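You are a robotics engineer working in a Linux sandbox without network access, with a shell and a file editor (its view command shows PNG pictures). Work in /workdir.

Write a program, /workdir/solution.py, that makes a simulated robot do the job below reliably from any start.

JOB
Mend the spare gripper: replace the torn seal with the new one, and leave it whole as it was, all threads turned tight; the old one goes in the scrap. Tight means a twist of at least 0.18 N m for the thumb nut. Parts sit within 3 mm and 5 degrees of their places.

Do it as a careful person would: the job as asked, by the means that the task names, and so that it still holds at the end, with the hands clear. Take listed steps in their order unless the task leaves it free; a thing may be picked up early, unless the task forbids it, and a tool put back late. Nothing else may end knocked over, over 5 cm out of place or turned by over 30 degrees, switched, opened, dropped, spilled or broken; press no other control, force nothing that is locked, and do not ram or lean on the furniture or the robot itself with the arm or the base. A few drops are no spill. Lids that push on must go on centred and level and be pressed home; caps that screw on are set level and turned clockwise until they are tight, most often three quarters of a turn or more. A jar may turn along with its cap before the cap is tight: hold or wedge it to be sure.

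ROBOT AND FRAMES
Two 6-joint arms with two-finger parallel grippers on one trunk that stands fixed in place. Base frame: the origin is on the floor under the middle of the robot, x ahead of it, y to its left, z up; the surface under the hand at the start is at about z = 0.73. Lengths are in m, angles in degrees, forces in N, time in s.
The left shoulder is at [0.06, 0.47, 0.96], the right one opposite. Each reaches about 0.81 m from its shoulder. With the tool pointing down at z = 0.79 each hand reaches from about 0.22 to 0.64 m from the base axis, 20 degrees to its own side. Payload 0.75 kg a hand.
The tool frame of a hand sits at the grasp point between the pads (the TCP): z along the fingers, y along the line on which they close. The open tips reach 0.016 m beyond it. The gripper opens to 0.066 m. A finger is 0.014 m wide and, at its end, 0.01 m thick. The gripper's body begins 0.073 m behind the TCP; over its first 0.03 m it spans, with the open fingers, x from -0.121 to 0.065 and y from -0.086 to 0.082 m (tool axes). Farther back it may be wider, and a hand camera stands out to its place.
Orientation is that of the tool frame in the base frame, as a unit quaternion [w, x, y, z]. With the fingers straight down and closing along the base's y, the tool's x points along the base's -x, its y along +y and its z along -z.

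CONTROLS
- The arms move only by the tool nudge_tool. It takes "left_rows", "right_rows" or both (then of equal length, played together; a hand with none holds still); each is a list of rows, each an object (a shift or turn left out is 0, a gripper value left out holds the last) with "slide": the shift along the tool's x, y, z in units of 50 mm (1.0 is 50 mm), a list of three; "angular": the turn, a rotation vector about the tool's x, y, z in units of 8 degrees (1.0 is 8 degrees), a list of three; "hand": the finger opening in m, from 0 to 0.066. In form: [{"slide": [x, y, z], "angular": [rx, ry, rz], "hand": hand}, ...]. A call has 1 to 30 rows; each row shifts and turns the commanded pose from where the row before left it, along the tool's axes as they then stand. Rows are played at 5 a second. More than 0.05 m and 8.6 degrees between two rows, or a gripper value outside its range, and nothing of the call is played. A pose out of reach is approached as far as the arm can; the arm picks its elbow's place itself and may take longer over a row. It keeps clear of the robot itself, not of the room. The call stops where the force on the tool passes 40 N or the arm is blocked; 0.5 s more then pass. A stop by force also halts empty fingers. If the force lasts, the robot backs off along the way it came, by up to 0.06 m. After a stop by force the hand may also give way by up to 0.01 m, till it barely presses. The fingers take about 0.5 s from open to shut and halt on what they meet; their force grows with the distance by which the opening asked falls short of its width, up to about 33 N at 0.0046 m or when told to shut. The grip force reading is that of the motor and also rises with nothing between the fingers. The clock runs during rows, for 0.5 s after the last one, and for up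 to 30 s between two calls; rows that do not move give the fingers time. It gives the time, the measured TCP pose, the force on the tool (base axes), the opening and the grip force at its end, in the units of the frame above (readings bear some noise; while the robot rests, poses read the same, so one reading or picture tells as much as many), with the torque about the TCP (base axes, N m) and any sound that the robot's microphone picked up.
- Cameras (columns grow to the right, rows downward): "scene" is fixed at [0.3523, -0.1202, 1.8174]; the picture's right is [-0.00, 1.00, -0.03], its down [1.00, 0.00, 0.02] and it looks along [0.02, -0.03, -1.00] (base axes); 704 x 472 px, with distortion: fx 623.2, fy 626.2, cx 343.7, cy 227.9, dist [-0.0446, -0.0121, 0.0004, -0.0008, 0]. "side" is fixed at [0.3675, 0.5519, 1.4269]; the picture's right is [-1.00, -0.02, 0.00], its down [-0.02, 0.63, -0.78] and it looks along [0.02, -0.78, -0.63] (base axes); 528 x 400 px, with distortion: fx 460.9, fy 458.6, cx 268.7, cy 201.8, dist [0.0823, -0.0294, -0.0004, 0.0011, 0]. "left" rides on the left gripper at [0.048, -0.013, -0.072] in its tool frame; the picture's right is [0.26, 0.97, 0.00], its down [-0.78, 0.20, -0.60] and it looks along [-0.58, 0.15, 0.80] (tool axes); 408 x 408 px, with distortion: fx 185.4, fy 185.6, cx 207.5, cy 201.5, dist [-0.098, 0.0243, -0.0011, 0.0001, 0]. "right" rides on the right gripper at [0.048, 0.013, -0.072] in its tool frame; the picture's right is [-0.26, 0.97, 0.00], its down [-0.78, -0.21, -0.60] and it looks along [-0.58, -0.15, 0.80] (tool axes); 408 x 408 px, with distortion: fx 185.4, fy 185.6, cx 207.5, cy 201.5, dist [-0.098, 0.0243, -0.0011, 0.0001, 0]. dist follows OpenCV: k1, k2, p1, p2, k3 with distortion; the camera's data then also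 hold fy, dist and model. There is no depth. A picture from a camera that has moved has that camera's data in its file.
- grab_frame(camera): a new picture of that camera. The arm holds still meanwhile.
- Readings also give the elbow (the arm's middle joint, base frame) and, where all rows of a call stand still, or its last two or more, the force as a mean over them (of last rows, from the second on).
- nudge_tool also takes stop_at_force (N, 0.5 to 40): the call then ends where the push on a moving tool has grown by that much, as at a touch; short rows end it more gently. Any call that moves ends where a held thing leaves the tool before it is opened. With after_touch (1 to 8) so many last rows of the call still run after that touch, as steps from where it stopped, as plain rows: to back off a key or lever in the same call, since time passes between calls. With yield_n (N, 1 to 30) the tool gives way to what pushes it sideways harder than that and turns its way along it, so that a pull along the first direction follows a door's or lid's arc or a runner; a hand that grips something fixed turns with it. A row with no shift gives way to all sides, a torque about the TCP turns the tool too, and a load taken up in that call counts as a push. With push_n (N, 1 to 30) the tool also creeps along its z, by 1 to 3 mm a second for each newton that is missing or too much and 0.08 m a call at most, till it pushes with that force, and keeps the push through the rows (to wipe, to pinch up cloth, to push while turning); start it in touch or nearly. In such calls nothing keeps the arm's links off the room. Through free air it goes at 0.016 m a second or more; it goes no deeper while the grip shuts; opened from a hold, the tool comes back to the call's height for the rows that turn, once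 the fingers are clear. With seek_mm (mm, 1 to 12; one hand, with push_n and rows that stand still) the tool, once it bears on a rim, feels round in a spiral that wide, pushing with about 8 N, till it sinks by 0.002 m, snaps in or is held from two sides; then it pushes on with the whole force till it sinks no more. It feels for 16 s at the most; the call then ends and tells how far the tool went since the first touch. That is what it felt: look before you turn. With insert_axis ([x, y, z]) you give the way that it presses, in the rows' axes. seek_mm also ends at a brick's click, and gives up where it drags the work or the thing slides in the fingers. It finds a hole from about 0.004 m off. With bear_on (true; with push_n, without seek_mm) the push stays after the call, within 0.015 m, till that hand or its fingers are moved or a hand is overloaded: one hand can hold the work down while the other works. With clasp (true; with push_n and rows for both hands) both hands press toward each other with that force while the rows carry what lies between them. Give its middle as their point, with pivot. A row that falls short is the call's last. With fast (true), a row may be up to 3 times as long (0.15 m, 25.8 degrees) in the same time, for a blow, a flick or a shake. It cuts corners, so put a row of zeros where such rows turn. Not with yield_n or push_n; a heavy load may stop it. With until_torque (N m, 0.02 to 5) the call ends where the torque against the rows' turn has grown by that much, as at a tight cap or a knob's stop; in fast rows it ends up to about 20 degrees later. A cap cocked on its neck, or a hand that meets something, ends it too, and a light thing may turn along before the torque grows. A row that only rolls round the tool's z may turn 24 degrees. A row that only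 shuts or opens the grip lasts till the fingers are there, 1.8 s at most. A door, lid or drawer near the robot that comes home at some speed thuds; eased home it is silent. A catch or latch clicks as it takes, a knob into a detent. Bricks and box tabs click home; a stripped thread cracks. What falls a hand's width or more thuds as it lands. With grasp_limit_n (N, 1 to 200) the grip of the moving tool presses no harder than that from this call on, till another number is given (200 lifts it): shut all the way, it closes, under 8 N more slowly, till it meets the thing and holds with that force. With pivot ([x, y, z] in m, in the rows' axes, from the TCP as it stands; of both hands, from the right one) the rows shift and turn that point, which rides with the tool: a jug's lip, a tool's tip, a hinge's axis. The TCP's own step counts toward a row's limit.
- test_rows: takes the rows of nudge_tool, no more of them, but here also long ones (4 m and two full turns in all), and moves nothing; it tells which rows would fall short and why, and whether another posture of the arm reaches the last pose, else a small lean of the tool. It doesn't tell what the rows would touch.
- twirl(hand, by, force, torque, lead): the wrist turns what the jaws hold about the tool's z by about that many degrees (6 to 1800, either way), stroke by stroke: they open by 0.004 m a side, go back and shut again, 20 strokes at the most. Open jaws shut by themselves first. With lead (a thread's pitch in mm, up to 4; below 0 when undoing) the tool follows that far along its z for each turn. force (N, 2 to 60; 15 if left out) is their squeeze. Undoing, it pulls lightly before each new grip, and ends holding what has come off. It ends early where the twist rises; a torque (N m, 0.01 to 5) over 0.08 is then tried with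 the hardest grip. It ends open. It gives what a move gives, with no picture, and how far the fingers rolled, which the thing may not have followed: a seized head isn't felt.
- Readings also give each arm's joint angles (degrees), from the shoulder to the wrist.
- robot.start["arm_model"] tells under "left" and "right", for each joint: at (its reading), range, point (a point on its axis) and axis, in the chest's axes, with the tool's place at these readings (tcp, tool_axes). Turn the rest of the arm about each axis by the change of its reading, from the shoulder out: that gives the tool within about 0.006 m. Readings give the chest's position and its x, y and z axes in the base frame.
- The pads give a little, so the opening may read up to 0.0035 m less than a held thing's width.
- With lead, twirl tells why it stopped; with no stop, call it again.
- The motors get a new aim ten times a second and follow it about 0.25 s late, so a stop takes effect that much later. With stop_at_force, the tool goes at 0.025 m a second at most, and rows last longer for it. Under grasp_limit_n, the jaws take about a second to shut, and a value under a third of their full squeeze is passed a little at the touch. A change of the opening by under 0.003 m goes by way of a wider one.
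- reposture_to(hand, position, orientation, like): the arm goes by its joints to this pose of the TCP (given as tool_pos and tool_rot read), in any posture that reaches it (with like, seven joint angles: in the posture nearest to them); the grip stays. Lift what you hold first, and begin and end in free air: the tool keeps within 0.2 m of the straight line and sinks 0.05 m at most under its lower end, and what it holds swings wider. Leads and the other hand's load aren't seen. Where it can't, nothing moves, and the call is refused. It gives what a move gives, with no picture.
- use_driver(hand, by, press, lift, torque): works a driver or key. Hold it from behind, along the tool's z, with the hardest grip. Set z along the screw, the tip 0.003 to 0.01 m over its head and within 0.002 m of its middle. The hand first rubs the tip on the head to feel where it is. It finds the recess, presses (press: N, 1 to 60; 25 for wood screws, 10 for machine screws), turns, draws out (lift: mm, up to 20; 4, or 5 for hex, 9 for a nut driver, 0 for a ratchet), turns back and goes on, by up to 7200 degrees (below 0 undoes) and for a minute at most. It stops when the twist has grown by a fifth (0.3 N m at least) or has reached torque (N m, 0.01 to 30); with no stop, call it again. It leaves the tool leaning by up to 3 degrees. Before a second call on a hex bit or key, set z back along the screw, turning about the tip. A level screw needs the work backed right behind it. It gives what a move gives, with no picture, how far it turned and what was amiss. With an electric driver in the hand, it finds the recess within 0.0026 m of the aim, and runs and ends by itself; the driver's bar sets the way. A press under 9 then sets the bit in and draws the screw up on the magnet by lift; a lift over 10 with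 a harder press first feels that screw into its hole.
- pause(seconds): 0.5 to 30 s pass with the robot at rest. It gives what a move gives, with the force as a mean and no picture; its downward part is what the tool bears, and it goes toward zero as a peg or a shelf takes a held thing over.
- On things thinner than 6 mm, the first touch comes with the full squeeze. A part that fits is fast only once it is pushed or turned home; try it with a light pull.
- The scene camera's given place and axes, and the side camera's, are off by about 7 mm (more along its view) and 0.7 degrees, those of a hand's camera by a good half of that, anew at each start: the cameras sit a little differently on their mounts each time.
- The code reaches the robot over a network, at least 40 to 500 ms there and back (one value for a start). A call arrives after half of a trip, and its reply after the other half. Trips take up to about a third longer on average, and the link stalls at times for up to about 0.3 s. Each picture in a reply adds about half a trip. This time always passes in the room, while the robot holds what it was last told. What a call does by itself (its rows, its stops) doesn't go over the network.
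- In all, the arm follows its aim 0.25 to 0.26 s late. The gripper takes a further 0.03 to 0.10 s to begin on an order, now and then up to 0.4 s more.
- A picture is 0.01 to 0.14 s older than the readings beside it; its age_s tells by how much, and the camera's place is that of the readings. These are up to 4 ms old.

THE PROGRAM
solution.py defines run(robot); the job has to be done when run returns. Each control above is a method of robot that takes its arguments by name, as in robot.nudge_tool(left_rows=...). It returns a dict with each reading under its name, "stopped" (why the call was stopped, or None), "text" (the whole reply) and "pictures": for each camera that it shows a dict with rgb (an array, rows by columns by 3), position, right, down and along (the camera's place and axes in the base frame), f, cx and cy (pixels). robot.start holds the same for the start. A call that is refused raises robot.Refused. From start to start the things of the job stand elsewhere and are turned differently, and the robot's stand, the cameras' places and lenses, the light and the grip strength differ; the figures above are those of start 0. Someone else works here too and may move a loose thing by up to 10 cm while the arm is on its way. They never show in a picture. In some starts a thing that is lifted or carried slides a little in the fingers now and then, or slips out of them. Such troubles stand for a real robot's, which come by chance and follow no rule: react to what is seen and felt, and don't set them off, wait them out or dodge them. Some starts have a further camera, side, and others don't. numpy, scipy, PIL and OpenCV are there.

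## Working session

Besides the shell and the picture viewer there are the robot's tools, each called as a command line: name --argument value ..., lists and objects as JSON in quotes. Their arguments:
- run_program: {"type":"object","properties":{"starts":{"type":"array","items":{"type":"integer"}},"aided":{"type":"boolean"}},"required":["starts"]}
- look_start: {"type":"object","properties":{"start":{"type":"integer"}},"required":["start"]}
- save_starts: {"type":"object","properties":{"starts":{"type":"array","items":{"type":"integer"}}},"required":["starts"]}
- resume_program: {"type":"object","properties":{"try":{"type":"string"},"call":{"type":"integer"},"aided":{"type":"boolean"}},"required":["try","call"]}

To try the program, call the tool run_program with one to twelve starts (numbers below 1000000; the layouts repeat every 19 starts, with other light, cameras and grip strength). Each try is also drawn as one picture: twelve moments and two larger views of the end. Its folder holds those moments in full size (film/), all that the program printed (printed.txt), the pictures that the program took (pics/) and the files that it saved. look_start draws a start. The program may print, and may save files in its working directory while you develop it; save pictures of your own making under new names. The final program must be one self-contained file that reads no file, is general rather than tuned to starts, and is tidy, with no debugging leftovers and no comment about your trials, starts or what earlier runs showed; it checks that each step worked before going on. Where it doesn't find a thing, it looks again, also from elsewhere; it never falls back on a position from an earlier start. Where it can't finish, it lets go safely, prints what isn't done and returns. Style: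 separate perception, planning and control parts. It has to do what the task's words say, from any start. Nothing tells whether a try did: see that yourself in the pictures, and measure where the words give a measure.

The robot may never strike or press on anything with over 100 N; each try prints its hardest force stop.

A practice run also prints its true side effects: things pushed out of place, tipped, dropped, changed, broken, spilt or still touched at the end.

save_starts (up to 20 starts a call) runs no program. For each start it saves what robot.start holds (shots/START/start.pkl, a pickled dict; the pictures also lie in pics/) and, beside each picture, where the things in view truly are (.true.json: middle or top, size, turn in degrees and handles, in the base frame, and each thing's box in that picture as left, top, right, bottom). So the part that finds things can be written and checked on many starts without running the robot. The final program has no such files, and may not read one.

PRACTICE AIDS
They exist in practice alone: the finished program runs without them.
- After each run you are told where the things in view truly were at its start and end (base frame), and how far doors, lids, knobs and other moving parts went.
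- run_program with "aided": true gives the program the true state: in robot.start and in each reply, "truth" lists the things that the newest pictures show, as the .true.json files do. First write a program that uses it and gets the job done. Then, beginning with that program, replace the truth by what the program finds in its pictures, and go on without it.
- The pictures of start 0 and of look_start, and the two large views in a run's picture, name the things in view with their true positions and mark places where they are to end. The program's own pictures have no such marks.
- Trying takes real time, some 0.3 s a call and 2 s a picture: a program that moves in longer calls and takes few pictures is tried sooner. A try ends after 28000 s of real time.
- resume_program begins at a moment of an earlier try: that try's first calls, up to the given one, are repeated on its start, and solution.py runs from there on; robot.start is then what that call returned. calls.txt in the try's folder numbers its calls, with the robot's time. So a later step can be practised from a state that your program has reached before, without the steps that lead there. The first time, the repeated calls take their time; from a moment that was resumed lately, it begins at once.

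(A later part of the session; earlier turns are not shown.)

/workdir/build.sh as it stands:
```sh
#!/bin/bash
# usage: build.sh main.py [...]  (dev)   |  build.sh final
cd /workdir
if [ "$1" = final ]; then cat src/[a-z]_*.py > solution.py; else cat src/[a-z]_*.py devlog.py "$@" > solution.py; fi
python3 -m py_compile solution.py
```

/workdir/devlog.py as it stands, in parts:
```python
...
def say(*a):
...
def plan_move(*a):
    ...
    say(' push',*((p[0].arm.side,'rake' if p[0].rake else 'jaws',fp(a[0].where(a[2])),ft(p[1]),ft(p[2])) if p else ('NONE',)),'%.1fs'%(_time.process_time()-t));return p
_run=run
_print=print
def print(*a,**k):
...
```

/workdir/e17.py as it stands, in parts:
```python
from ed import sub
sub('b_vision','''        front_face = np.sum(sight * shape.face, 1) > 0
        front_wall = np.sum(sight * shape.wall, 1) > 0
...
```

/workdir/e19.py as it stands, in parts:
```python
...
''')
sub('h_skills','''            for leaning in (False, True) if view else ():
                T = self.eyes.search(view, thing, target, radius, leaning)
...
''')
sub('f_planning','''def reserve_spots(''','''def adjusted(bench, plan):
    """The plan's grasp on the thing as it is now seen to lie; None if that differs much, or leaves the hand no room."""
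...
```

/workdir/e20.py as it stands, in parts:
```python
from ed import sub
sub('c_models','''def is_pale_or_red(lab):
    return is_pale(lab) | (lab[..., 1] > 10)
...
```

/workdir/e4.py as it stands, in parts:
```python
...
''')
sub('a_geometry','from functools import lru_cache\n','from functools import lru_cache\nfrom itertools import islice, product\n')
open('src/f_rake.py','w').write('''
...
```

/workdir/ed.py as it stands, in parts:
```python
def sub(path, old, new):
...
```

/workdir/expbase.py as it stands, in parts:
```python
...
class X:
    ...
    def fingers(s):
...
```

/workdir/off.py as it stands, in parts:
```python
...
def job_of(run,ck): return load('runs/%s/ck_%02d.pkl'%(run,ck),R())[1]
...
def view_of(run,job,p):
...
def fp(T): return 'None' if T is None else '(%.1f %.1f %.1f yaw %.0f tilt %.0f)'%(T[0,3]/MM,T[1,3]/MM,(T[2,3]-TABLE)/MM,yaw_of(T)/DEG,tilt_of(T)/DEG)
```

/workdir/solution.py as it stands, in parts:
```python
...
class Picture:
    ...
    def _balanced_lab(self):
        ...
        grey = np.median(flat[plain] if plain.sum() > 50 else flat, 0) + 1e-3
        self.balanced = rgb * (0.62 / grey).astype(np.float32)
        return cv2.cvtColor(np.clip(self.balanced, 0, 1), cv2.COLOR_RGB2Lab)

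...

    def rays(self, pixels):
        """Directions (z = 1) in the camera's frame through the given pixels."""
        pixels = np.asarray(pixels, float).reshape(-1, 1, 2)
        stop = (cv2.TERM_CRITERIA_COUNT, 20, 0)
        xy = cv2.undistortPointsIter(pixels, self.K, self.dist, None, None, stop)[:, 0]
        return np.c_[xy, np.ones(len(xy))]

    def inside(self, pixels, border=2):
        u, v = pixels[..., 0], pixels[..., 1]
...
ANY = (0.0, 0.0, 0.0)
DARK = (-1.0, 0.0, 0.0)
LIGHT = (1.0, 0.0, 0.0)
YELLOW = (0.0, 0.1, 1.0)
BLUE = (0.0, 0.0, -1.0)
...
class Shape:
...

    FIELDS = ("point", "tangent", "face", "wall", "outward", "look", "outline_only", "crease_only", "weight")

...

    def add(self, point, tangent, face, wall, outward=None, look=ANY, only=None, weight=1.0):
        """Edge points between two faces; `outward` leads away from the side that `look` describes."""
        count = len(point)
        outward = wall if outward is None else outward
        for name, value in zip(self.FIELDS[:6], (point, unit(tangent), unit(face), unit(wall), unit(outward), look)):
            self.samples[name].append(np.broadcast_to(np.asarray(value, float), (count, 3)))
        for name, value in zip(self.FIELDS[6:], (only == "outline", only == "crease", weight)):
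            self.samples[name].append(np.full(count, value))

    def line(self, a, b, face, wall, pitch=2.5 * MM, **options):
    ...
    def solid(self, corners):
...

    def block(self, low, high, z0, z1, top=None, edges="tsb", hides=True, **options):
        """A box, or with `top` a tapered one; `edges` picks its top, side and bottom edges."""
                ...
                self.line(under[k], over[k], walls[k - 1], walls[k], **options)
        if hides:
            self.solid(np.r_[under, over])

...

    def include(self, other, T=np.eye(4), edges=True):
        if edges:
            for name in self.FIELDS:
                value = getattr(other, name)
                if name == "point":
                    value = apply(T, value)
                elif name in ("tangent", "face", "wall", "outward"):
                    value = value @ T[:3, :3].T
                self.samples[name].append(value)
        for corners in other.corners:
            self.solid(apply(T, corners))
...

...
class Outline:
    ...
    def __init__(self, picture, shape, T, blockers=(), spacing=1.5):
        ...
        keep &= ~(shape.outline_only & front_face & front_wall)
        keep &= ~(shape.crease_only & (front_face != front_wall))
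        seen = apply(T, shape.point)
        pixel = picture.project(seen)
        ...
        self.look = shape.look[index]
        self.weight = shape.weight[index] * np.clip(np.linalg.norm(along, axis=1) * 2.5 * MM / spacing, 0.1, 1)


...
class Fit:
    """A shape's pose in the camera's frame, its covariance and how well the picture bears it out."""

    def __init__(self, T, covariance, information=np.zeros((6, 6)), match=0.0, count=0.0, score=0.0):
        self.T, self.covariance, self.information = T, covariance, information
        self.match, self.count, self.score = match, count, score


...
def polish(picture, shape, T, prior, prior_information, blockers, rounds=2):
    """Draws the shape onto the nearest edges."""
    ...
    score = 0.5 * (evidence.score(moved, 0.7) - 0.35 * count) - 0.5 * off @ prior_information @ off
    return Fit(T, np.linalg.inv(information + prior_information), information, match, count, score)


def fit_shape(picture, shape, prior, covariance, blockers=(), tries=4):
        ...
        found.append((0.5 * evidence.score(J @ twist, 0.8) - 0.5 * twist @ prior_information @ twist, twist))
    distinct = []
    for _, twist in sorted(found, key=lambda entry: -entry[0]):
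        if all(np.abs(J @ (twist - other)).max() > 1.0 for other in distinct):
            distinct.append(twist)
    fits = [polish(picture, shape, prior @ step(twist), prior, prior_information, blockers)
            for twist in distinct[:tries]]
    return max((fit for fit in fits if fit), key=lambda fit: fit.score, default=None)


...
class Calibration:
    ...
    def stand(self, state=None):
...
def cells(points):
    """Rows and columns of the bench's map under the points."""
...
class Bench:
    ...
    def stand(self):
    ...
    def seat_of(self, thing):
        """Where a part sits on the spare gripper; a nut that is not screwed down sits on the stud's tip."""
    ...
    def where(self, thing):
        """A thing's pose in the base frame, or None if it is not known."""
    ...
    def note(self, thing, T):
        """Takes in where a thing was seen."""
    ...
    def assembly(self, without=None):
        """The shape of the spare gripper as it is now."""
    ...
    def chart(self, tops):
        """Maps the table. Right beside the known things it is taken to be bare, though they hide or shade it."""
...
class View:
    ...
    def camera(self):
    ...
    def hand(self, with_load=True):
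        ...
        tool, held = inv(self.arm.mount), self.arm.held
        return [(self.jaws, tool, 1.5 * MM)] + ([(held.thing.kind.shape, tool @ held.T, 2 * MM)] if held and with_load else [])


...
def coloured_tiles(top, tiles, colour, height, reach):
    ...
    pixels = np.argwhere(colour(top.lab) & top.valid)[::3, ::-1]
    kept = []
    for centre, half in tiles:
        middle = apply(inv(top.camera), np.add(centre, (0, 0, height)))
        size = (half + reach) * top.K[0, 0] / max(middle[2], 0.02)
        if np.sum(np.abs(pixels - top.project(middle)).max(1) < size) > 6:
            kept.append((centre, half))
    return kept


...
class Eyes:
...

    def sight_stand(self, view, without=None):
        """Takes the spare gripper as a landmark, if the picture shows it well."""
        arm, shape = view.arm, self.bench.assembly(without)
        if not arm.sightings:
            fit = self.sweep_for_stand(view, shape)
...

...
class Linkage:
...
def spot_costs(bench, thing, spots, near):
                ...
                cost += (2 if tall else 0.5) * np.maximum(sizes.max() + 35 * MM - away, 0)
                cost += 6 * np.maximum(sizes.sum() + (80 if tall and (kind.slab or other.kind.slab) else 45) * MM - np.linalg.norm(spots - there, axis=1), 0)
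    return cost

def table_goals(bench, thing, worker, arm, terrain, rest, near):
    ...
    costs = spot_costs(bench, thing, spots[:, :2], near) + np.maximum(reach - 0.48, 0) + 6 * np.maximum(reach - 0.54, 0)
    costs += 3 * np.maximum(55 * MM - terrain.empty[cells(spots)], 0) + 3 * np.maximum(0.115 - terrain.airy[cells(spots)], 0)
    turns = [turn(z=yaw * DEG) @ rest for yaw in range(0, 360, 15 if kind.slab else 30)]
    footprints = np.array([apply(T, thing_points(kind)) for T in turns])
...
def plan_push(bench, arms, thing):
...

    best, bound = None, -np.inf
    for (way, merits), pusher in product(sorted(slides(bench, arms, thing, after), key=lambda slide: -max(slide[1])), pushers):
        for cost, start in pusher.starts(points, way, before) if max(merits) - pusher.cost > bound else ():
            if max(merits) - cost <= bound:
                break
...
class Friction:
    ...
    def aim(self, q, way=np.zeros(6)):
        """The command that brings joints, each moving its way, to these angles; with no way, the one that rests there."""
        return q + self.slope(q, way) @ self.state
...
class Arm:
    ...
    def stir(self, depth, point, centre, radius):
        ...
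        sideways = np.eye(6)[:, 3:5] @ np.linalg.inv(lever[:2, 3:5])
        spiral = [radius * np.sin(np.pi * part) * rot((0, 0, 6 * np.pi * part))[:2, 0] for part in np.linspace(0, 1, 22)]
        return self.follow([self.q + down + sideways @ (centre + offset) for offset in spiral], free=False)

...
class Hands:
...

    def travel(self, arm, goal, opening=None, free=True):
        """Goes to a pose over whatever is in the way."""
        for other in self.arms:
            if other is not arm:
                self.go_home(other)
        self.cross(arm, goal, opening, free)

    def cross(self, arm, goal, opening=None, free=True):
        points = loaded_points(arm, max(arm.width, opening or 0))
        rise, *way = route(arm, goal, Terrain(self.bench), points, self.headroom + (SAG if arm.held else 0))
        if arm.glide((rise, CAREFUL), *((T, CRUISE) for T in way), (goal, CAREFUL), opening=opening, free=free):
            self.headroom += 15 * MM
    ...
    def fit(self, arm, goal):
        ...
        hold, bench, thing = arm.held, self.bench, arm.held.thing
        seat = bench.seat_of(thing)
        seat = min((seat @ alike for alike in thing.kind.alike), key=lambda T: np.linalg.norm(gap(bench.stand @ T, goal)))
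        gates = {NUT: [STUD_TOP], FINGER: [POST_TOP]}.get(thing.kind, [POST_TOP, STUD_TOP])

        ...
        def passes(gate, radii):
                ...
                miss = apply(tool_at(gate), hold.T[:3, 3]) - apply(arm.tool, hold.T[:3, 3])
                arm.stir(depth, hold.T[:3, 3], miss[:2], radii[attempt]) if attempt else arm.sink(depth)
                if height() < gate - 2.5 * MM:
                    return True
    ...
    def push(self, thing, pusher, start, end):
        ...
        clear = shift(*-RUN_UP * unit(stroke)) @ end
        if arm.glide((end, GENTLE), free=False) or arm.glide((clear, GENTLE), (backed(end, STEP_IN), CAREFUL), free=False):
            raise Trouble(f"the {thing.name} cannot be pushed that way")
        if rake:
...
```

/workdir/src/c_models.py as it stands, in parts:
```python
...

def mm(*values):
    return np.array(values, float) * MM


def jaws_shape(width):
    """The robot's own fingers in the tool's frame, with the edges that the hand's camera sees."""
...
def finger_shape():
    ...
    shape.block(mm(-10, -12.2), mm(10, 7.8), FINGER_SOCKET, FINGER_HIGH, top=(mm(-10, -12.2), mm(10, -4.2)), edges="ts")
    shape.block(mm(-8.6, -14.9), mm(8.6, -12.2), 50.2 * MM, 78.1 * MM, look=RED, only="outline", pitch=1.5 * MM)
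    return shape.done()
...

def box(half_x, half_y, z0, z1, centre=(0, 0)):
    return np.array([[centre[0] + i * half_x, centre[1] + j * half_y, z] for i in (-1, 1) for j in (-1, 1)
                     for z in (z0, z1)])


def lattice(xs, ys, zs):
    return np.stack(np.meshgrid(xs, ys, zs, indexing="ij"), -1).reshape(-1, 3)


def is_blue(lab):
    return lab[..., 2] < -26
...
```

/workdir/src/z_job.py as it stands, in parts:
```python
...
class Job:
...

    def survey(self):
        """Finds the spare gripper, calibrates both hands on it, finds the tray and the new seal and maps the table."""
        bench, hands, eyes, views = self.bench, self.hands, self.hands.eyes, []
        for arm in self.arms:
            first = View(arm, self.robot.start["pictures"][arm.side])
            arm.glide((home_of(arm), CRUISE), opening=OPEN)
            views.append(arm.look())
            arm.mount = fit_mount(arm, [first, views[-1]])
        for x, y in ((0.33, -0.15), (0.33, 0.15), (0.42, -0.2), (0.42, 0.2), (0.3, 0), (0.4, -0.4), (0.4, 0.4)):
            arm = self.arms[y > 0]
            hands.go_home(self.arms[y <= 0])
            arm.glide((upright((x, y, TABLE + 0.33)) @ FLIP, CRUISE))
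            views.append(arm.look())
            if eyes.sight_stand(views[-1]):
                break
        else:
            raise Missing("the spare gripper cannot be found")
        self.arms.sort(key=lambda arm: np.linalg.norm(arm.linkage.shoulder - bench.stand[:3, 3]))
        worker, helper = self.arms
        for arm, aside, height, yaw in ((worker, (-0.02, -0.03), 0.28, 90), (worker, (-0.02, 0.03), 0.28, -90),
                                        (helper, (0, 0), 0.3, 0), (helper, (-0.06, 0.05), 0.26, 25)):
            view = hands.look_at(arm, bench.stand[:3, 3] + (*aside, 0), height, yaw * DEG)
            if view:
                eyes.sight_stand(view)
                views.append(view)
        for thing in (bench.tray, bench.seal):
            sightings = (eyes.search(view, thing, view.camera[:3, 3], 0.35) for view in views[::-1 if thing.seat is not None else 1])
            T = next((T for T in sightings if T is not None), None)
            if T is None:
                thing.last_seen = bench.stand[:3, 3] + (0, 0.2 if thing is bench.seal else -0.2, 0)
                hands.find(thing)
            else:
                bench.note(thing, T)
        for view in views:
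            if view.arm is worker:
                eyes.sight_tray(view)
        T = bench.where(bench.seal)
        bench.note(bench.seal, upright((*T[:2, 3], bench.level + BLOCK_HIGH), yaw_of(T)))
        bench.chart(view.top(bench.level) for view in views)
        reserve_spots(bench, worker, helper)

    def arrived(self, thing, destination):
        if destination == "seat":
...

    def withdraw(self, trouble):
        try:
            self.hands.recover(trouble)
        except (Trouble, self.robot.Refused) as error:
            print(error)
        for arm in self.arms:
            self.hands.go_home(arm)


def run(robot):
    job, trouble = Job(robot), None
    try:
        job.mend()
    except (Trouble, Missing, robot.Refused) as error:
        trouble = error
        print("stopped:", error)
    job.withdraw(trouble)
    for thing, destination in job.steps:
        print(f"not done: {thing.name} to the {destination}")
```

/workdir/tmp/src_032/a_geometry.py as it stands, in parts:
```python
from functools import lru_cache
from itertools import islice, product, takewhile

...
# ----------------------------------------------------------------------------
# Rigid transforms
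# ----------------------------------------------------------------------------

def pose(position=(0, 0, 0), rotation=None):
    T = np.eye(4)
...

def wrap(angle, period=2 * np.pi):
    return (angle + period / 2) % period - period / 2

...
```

```bash
cd /workdir && rm -rf tmp/src_038 && cp -r src tmp/src_038 && cat > e22.py <<'E'
from ed import sub
import re
sub('a_geometry','from functools import lru_cache\n','''"""Mends the spare gripper: takes it apart, scraps the torn seal, and builds it up again on the new one.

Perception fits models of the things' edges to the hand cameras' pictures and, with the spare gripper as a landmark,
keeps track of where the hands truly are. Planning picks grasps, places and routes on a height map of the bench.
Control moves the arms against their friction and holds the skills: take, set down, fit, screw and push. The job
brings one thing after another to its place, checks that it is there, and looks and plans anew if it is not.
"""

from functools import lru_cache
''')
sub('a_geometry','''# Rigid transforms
# ----------------------------------------------------------------------------

''','''# Geometry
# ----------------------------------------------------------------------------

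def mm(*values):
    return np.array(values, float) * MM


def lattice(xs, ys, zs):
    return np.stack(np.meshgrid(xs, ys, zs, indexing="ij"), -1).reshape(-1, 3)


def box(half_x, half_y, z0, z1, centre=(0, 0)):
    return lattice((centre[0] - half_x, centre[0] + half_x), (centre[1] - half_y, centre[1] + half_y), (z0, z1))


''')
sub('c_models','''def mm(*values):
    return np.array(values, float) * MM


''','')
sub('c_models','''def box(half_x, half_y, z0, z1, centre=(0, 0)):
    return np.array([[centre[0] + i * half_x, centre[1] + j * half_y, z] for i in (-1, 1) for j in (-1, 1)
                     for z in (z0, z1)])


def lattice(xs, ys, zs):
    return np.stack(np.meshgrid(xs, ys, zs, indexing="ij"), -1).reshape(-1, 3)


''','')
sub('a_geometry','''def wrap(angle, period=2 * np.pi):
    return (angle + period / 2) % period - period / 2''','''def wrap(angle):
    return (angle + np.pi) % (2 * np.pi) - np.pi''')
sub('b_vision','LIGHT = (1.0, 0.0, 0.0)\n','')
sub('b_vision','''    def rays(self, pixels):
        """Directions (z = 1) in the camera's frame through the given pixels."""
        pixels = np.asarray(pixels, float).reshape(-1, 1, 2)
        stop = (cv2.TERM_CRITERIA_COUNT, 20, 0)
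        xy = cv2.undistortPointsIter(pixels, self.K, self.dist, None, None, stop)[:, 0]
        return np.c_[xy, np.ones(len(xy))]

''','')
sub('b_vision','''        self.balanced = rgb * (0.62 / grey).astype(np.float32)
        return cv2.cvtColor(np.clip(self.balanced, 0, 1), cv2.COLOR_RGB2Lab)''','''        return cv2.cvtColor(np.clip(rgb * (0.62 / grey).astype(np.float32), 0, 1), cv2.COLOR_RGB2Lab)''')
sub('b_vision','"look", "outline_only", "crease_only", "weight")','"look", "outline_only")')
sub('b_vision','''look=ANY, only=None, weight=1.0):
        """Edge points between two faces; `outward` leads away from the side that `look` describes."""
        count = len(point)
''','''look=ANY, outline_only=False):
        """Edge points between two faces; `outward` leads away from the side that `look` describes. Some edges show
        only where they are part of the outline."""
        count = len(point)
''')
sub('b_vision','zip(self.FIELDS[:6], (point,','zip(self.FIELDS, (point,')
sub('b_vision','''        for name, value in zip(self.FIELDS[6:], (only == "outline", only == "crease", weight)):
            self.samples[name].append(np.full(count, value))
''','''        self.samples["outline_only"].append(np.full(count, outline_only))
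''')
sub('b_vision','edges="tsb", hides=True, **options','edges="tsb", **options')
sub('b_vision','''        if hides:
            self.solid(np.r_[under, over])''','''        self.solid(np.r_[under, over])''')
sub('b_vision','''    def include(self, other, T=np.eye(4), edges=True):
        if edges:
            for name in self.FIELDS:
                value = getattr(other, name)
                if name == "point":
                    value = apply(T, value)
                elif name in ("tangent", "face", "wall", "outward"):
                    value = value @ T[:3, :3].T
                self.samples[name].append(value)
''','''    def include(self, other, T=np.eye(4)):
        for name in self.FIELDS:
            value = getattr(other, name)
            if name == "point":
                value = apply(T, value)
            elif name in ("tangent", "face", "wall", "outward"):
                value = value @ T[:3, :3].T
            self.samples[name].append(value)
''')
sub('b_vision','        keep &= ~(shape.crease_only & (front_face != front_wall))\n','')
sub('b_vision','self.weight = shape.weight[index] * np.clip(','self.weight = np.clip(')
sub('b_vision','''    """A shape's pose in the camera's frame, its covariance and how well the picture bears it out."""

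    def __init__(self, T, covariance, information=np.zeros((6, 6)), match=0.0, count=0.0, score=0.0):
        self.T, self.covariance, self.information = T, covariance, information
        self.match, self.count, self.score = match, count, score
''','''    """A shape's pose in the camera's frame, how firmly the edges fix it, and what share of how many were found."""

    def __init__(self, T, information, match, count, score):
        self.T, self.information, self.match, self.count, self.score = T, information, match, count, score
''')
sub('b_vision','Fit(T, np.linalg.inv(information + prior_information), information, match, count, score)','Fit(T, information, match, count, score)')
sub('b_vision','''    distinct = []
    for _, twist in sorted(found, key=lambda entry: -entry[0]):
        if all(np.abs(J @ (twist - other)).max() > 1.0 for other in distinct):
            distinct.append(twist)
    fits = [polish(picture, shape, prior @ step(twist), prior, prior_information, blockers)
            for twist in distinct[:tries]]
''','''    kept = []
    for _, twist in sorted(found, key=lambda entry: -entry[0]):
        if all(np.abs(J @ (twist - other)).max() > 1.0 for other in kept):
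            kept.append(twist)
    fits = [polish(picture, shape, prior @ step(twist), prior, prior_information, blockers) for twist in kept[:tries]]
''')
s=open('src/c_models.py').read().replace('only="outline"','outline_only=True');open('src/c_models.py','w').write(s)
sub('d_zeyes','def sight_stand(self, view, without=None):','def sight_stand(self, view):')
sub('d_zeyes','self.bench.assembly(without)\n','self.bench.assembly()\n')
sub('d_zeyes','''        return [(self.jaws, tool, 1.5 * MM)] + ([(held.thing.kind.shape, tool @ held.T, 2 * MM)] if held and with_load else [])
''','''        load = [(held.thing.kind.shape, tool @ held.T, 2 * MM)] if held and with_load else []
        return [(self.jaws, tool, 1.5 * MM), *load]
''')
sub('f_planning','''                cost += 6 * np.maximum(sizes.sum() + (80 if tall and (kind.slab or other.kind.slab) else 45) * MM - np.linalg.norm(spots - there, axis=1), 0)
''','''                apart = sizes.sum() + (80 if tall and (kind.slab or other.kind.slab) else 45) * MM
                cost += 6 * np.maximum(apart - np.linalg.norm(spots - there, axis=1), 0)
''')
sub('f_planning','''    costs += 3 * np.maximum(55 * MM - terrain.empty[cells(spots)], 0) + 3 * np.maximum(0.115 - terrain.airy[cells(spots)], 0)
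''','''    for room, wanted in ((terrain.empty, 55 * MM), (terrain.airy, 115 * MM)):
        costs += 3 * np.maximum(wanted - room[cells(spots)], 0)
''')
sub('f_rake','''    best, bound = None, -np.inf
    for (way, merits), pusher in product(sorted(slides(bench, arms, thing, after), key=lambda slide: -max(slide[1])), pushers):
''','''    best, bound = None, -np.inf
    ways = sorted(slides(bench, arms, thing, after), key=lambda slide: -max(slide[1]))
    for (way, merits), pusher in product(ways, pushers):
''')
sub('g_arm','''"""The command that brings joints, each moving its way, to these angles; with no way, the one that rests there."""''','''"""The command that brings the joints, each moving its way, to these angles, or with no way lets them rest."""''')
sub('g_arm','''        spiral = [radius * np.sin(np.pi * part) * rot((0, 0, 6 * np.pi * part))[:2, 0] for part in np.linspace(0, 1, 22)]
''','''        spiral = [radius * np.sin(angle) * rot((0, 0, 6 * angle))[:2, 0] for angle in np.linspace(0, np.pi, 22)]
''')
sub('h_skills','''    def travel(self, arm, goal, opening=None, free=True):
        """Goes to a pose over whatever is in the way."""
''','''    def travel(self, arm, goal, opening=None):
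        """Sends the other hand home and goes to a pose."""
''')
sub('h_skills','''        self.cross(arm, goal, opening, free)

    def cross(self, arm, goal, opening=None, free=True):
''','''        self.cross(arm, goal, opening)

    def cross(self, arm, goal, opening=None):
        """Goes to a pose over whatever is in the way."""
''')
sub('h_skills','(goal, CAREFUL), opening=opening, free=free):','(goal, CAREFUL), opening=opening):')
sub('h_skills','''        seat = bench.seat_of(thing)
        seat = min((seat @ alike for alike in thing.kind.alike), key=lambda T: np.linalg.norm(gap(bench.stand @ T, goal)))
''','''        seat = min((bench.seat_of(thing) @ alike for alike in thing.kind.alike),
                   key=lambda T: np.linalg.norm(gap(bench.stand @ T, goal)))
''')
sub('h_skills','''                arm.stir(depth, hold.T[:3, 3], miss[:2], radii[attempt]) if attempt else arm.sink(depth)
''','''                if attempt:
                    arm.stir(depth, hold.T[:3, 3], miss[:2], radii[attempt])
                else:
                    arm.sink(depth)
''')
sub('h_skills','''        if arm.glide((end, GENTLE), free=False) or arm.glide((clear, GENTLE), (backed(end, STEP_IN), CAREFUL), free=False):
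''','''        if (arm.glide((end, GENTLE), free=False) or
                arm.glide((clear, GENTLE), (backed(end, STEP_IN), CAREFUL), free=False)):
''')
E
python3 e22.py && grep -n "covariance" src/*.py | grep "fit\.cov"; python3 - <<'E'
import re
s=open('/workdir/src/z_job.py').read()
a=s.index('    def survey(self):');b=s.index('    def arrived(')
s=s[:a]+'''    def survey(self):
        """Finds the spare gripper, calibrates both hands on it, finds the tray and the new seal and maps the table."""
        bench = self.bench
        views = [self.calibrate_camera(arm) for arm in self.arms] + self.find_stand()
        self.arms.sort(key=lambda arm: np.linalg.norm(arm.linkage.shoulder - bench.stand[:3, 3]))
        views += self.calibrate_arms()
        self.spot(bench.tray, views, -0.2)
        self.spot(bench.seal, views[::-1], 0.2)
        for view in views:
            if view.arm is self.arms[0]:
                self.hands.eyes.sight_tray(view)
        T = bench.where(bench.seal)
        bench.note(bench.seal, upright((*T[:2, 3], bench.level + BLOCK_HIGH), yaw_of(T)))
        bench.chart(view.top(bench.level) for view in views)
        reserve_spots(bench, *self.arms)

    def calibrate_camera(self, arm):
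        """Takes a hand home and finds where its camera sits; returns the view from there."""
        first = View(arm, self.robot.start["pictures"][arm.side])
        arm.glide((home_of(arm), CRUISE), opening=OPEN)
        view = arm.look()
        arm.mount = fit_mount(arm, [first, view])
        return view

    def find_stand(self):
        """Looks down on the table from one place after another till the spare gripper shows; returns the views."""
        views = []
        for x, y in ((0.33, -0.15), (0.33, 0.15), (0.42, -0.2), (0.42, 0.2), (0.3, 0), (0.4, -0.4), (0.4, 0.4)):
            arm = self.arms[y > 0]
            self.hands.go_home(self.arms[y <= 0])
            arm.glide((upright((x, y, TABLE + 0.33)) @ FLIP, CRUISE))
            views.append(arm.look())
            if self.hands.eyes.sight_stand(views[-1]):
                return views
        raise Missing("the spare gripper cannot be found")

    def calibrate_arms(self):
        """Looks at the spare gripper twice with each hand; returns the views."""
        (worker, helper), views = self.arms, []
        for arm, aside, height, yaw in ((worker, (-0.02, -0.03), 0.28, 90), (worker, (-0.02, 0.03), 0.28, -90),
                                        (helper, (0, 0), 0.3, 0), (helper, (-0.06, 0.05), 0.26, 25)):
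            view = self.hands.look_at(arm, self.bench.stand[:3, 3] + (*aside, 0), height, yaw * DEG)
            if view:
                self.hands.eyes.sight_stand(view)
                views.append(view)
        return views

    def spot(self, thing, views, aside):
        """Finds a thing in one of the views, or else goes looking for it, first that far beside the spare gripper."""
        for view in views:
            T = self.hands.eyes.search(view, thing, view.camera[:3, 3], 0.35)
            if T is not None:
                return self.bench.note(thing, T)
        thing.last_seen = self.bench.stand[:3, 3] + (0, aside, 0)
        self.hands.find(thing)

'''+s[b:]
a=s.index('    def withdraw(')
s=s[:a]+'''    def withdraw(self, trouble):
        """Lets go of what is still held and takes the hands clear, as far as they can go."""
        for move in (partial(self.hands.recover, trouble), *(partial(self.hands.go_home, arm) for arm in self.arms)):
            try:
                move()
            except (Trouble, self.robot.Refused) as error:
                print("while withdrawing:", error)


def run(robot):
    job, trouble = Job(robot), None
    try:
        job.mend()
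    except Exception as error:                           # whatever went wrong, the hands still have to let go
        trouble = error
        print("stopped:", error)
    job.withdraw(trouble)
    for thing, destination in job.steps:
        print(f"not done: {thing.name} to the {destination}")
'''
open('/workdir/src/z_job.py','w').write(s)
s=open('/workdir/src/a_geometry.py').read().replace('from functools import lru_cache','from functools import lru_cache, partial');open('/workdir/src/a_geometry.py','w').write(s)
E
awk 'length>120 {print FILENAME": "FNR": "length}' src/*.py; ./build.sh final; wc solution.py
```

```text
  2527  15243 123111 solution.py
```

```bash
cd /workdir && python3 - <<'E'
s=open('devlog.py').read()
s=s.replace("_run=run\n","""_mend=Job.mend
def mend(s):
    try: _mend(s)
    except (Trouble,Missing): raise
    except Exception: say('>>> CRASH',_tb.format_exc());raise
Job.mend=mend
_run=run
""");open('devlog.py','w').write(s)
E
cat > t37.py <<'E'
from off import *
for run,ck,ps in (('034_start28',8,(39,40,41)),('034_start30',10,(50,52,53,55))):
    job=job_of(run,ck);b=job.bench;e=job.hands.eyes;b.spare_margins=2
    for p in ps:
        v=view_of(run,job,p);t=b.nuts[0] if ck==8 else b.fingers[0]
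        print(p,fp(e.search(v,t,v.camera[:3,3],.15)),fp(e.search(v,b.tray,b.where(b.tray)[:3,3],.03)))
for ck,i in ((0,0),(2,2),(4,4),(6,6)):
    job=job_of('032_start103',ck);t,d=job.steps[0];p=plan_move(job.bench,job.arms,t,d);print(p.cost,fp(p.goal))
E
SRC=/workdir/tmp/src_038 python3 t37.py > tmp/a.txt & python3 t37.py > tmp/b.txt; wait; diff tmp/a.txt tmp/b.txt && cat tmp/b.txt; ./build.sh
```

```text
39 None (505.3 -401.2 -3.5 yaw 0 tilt 0)
40 (548.7 -179.8 10.3 yaw -179 tilt 90) None
41 None (505.5 -401.5 -3.4 yaw 0 tilt 0)
50 (384.4 -307.0 15.6 yaw 77 tilt 89) (460.4 -398.8 -1.8 yaw -0 tilt 0)
52 None (463.3 -396.8 -5.9 yaw -0 tilt 0)
53 None (463.6 -395.4 -6.3 yaw 1 tilt 0)
55 None (462.5 -395.6 -4.5 yaw -0 tilt 0)
0.33203384403644726 (420.7 -448.7 -2.1 yaw -30 tilt 0)
0.3409796415747888 (550.0 -490.0 -2.4 yaw -60 tilt 0)
0.37908025417013635 (560.0 -370.0 1.7 yaw -30 tilt 0)
0.4511070520310116 (300.0 10.0 2.3 yaw 0 tilt 0)
```

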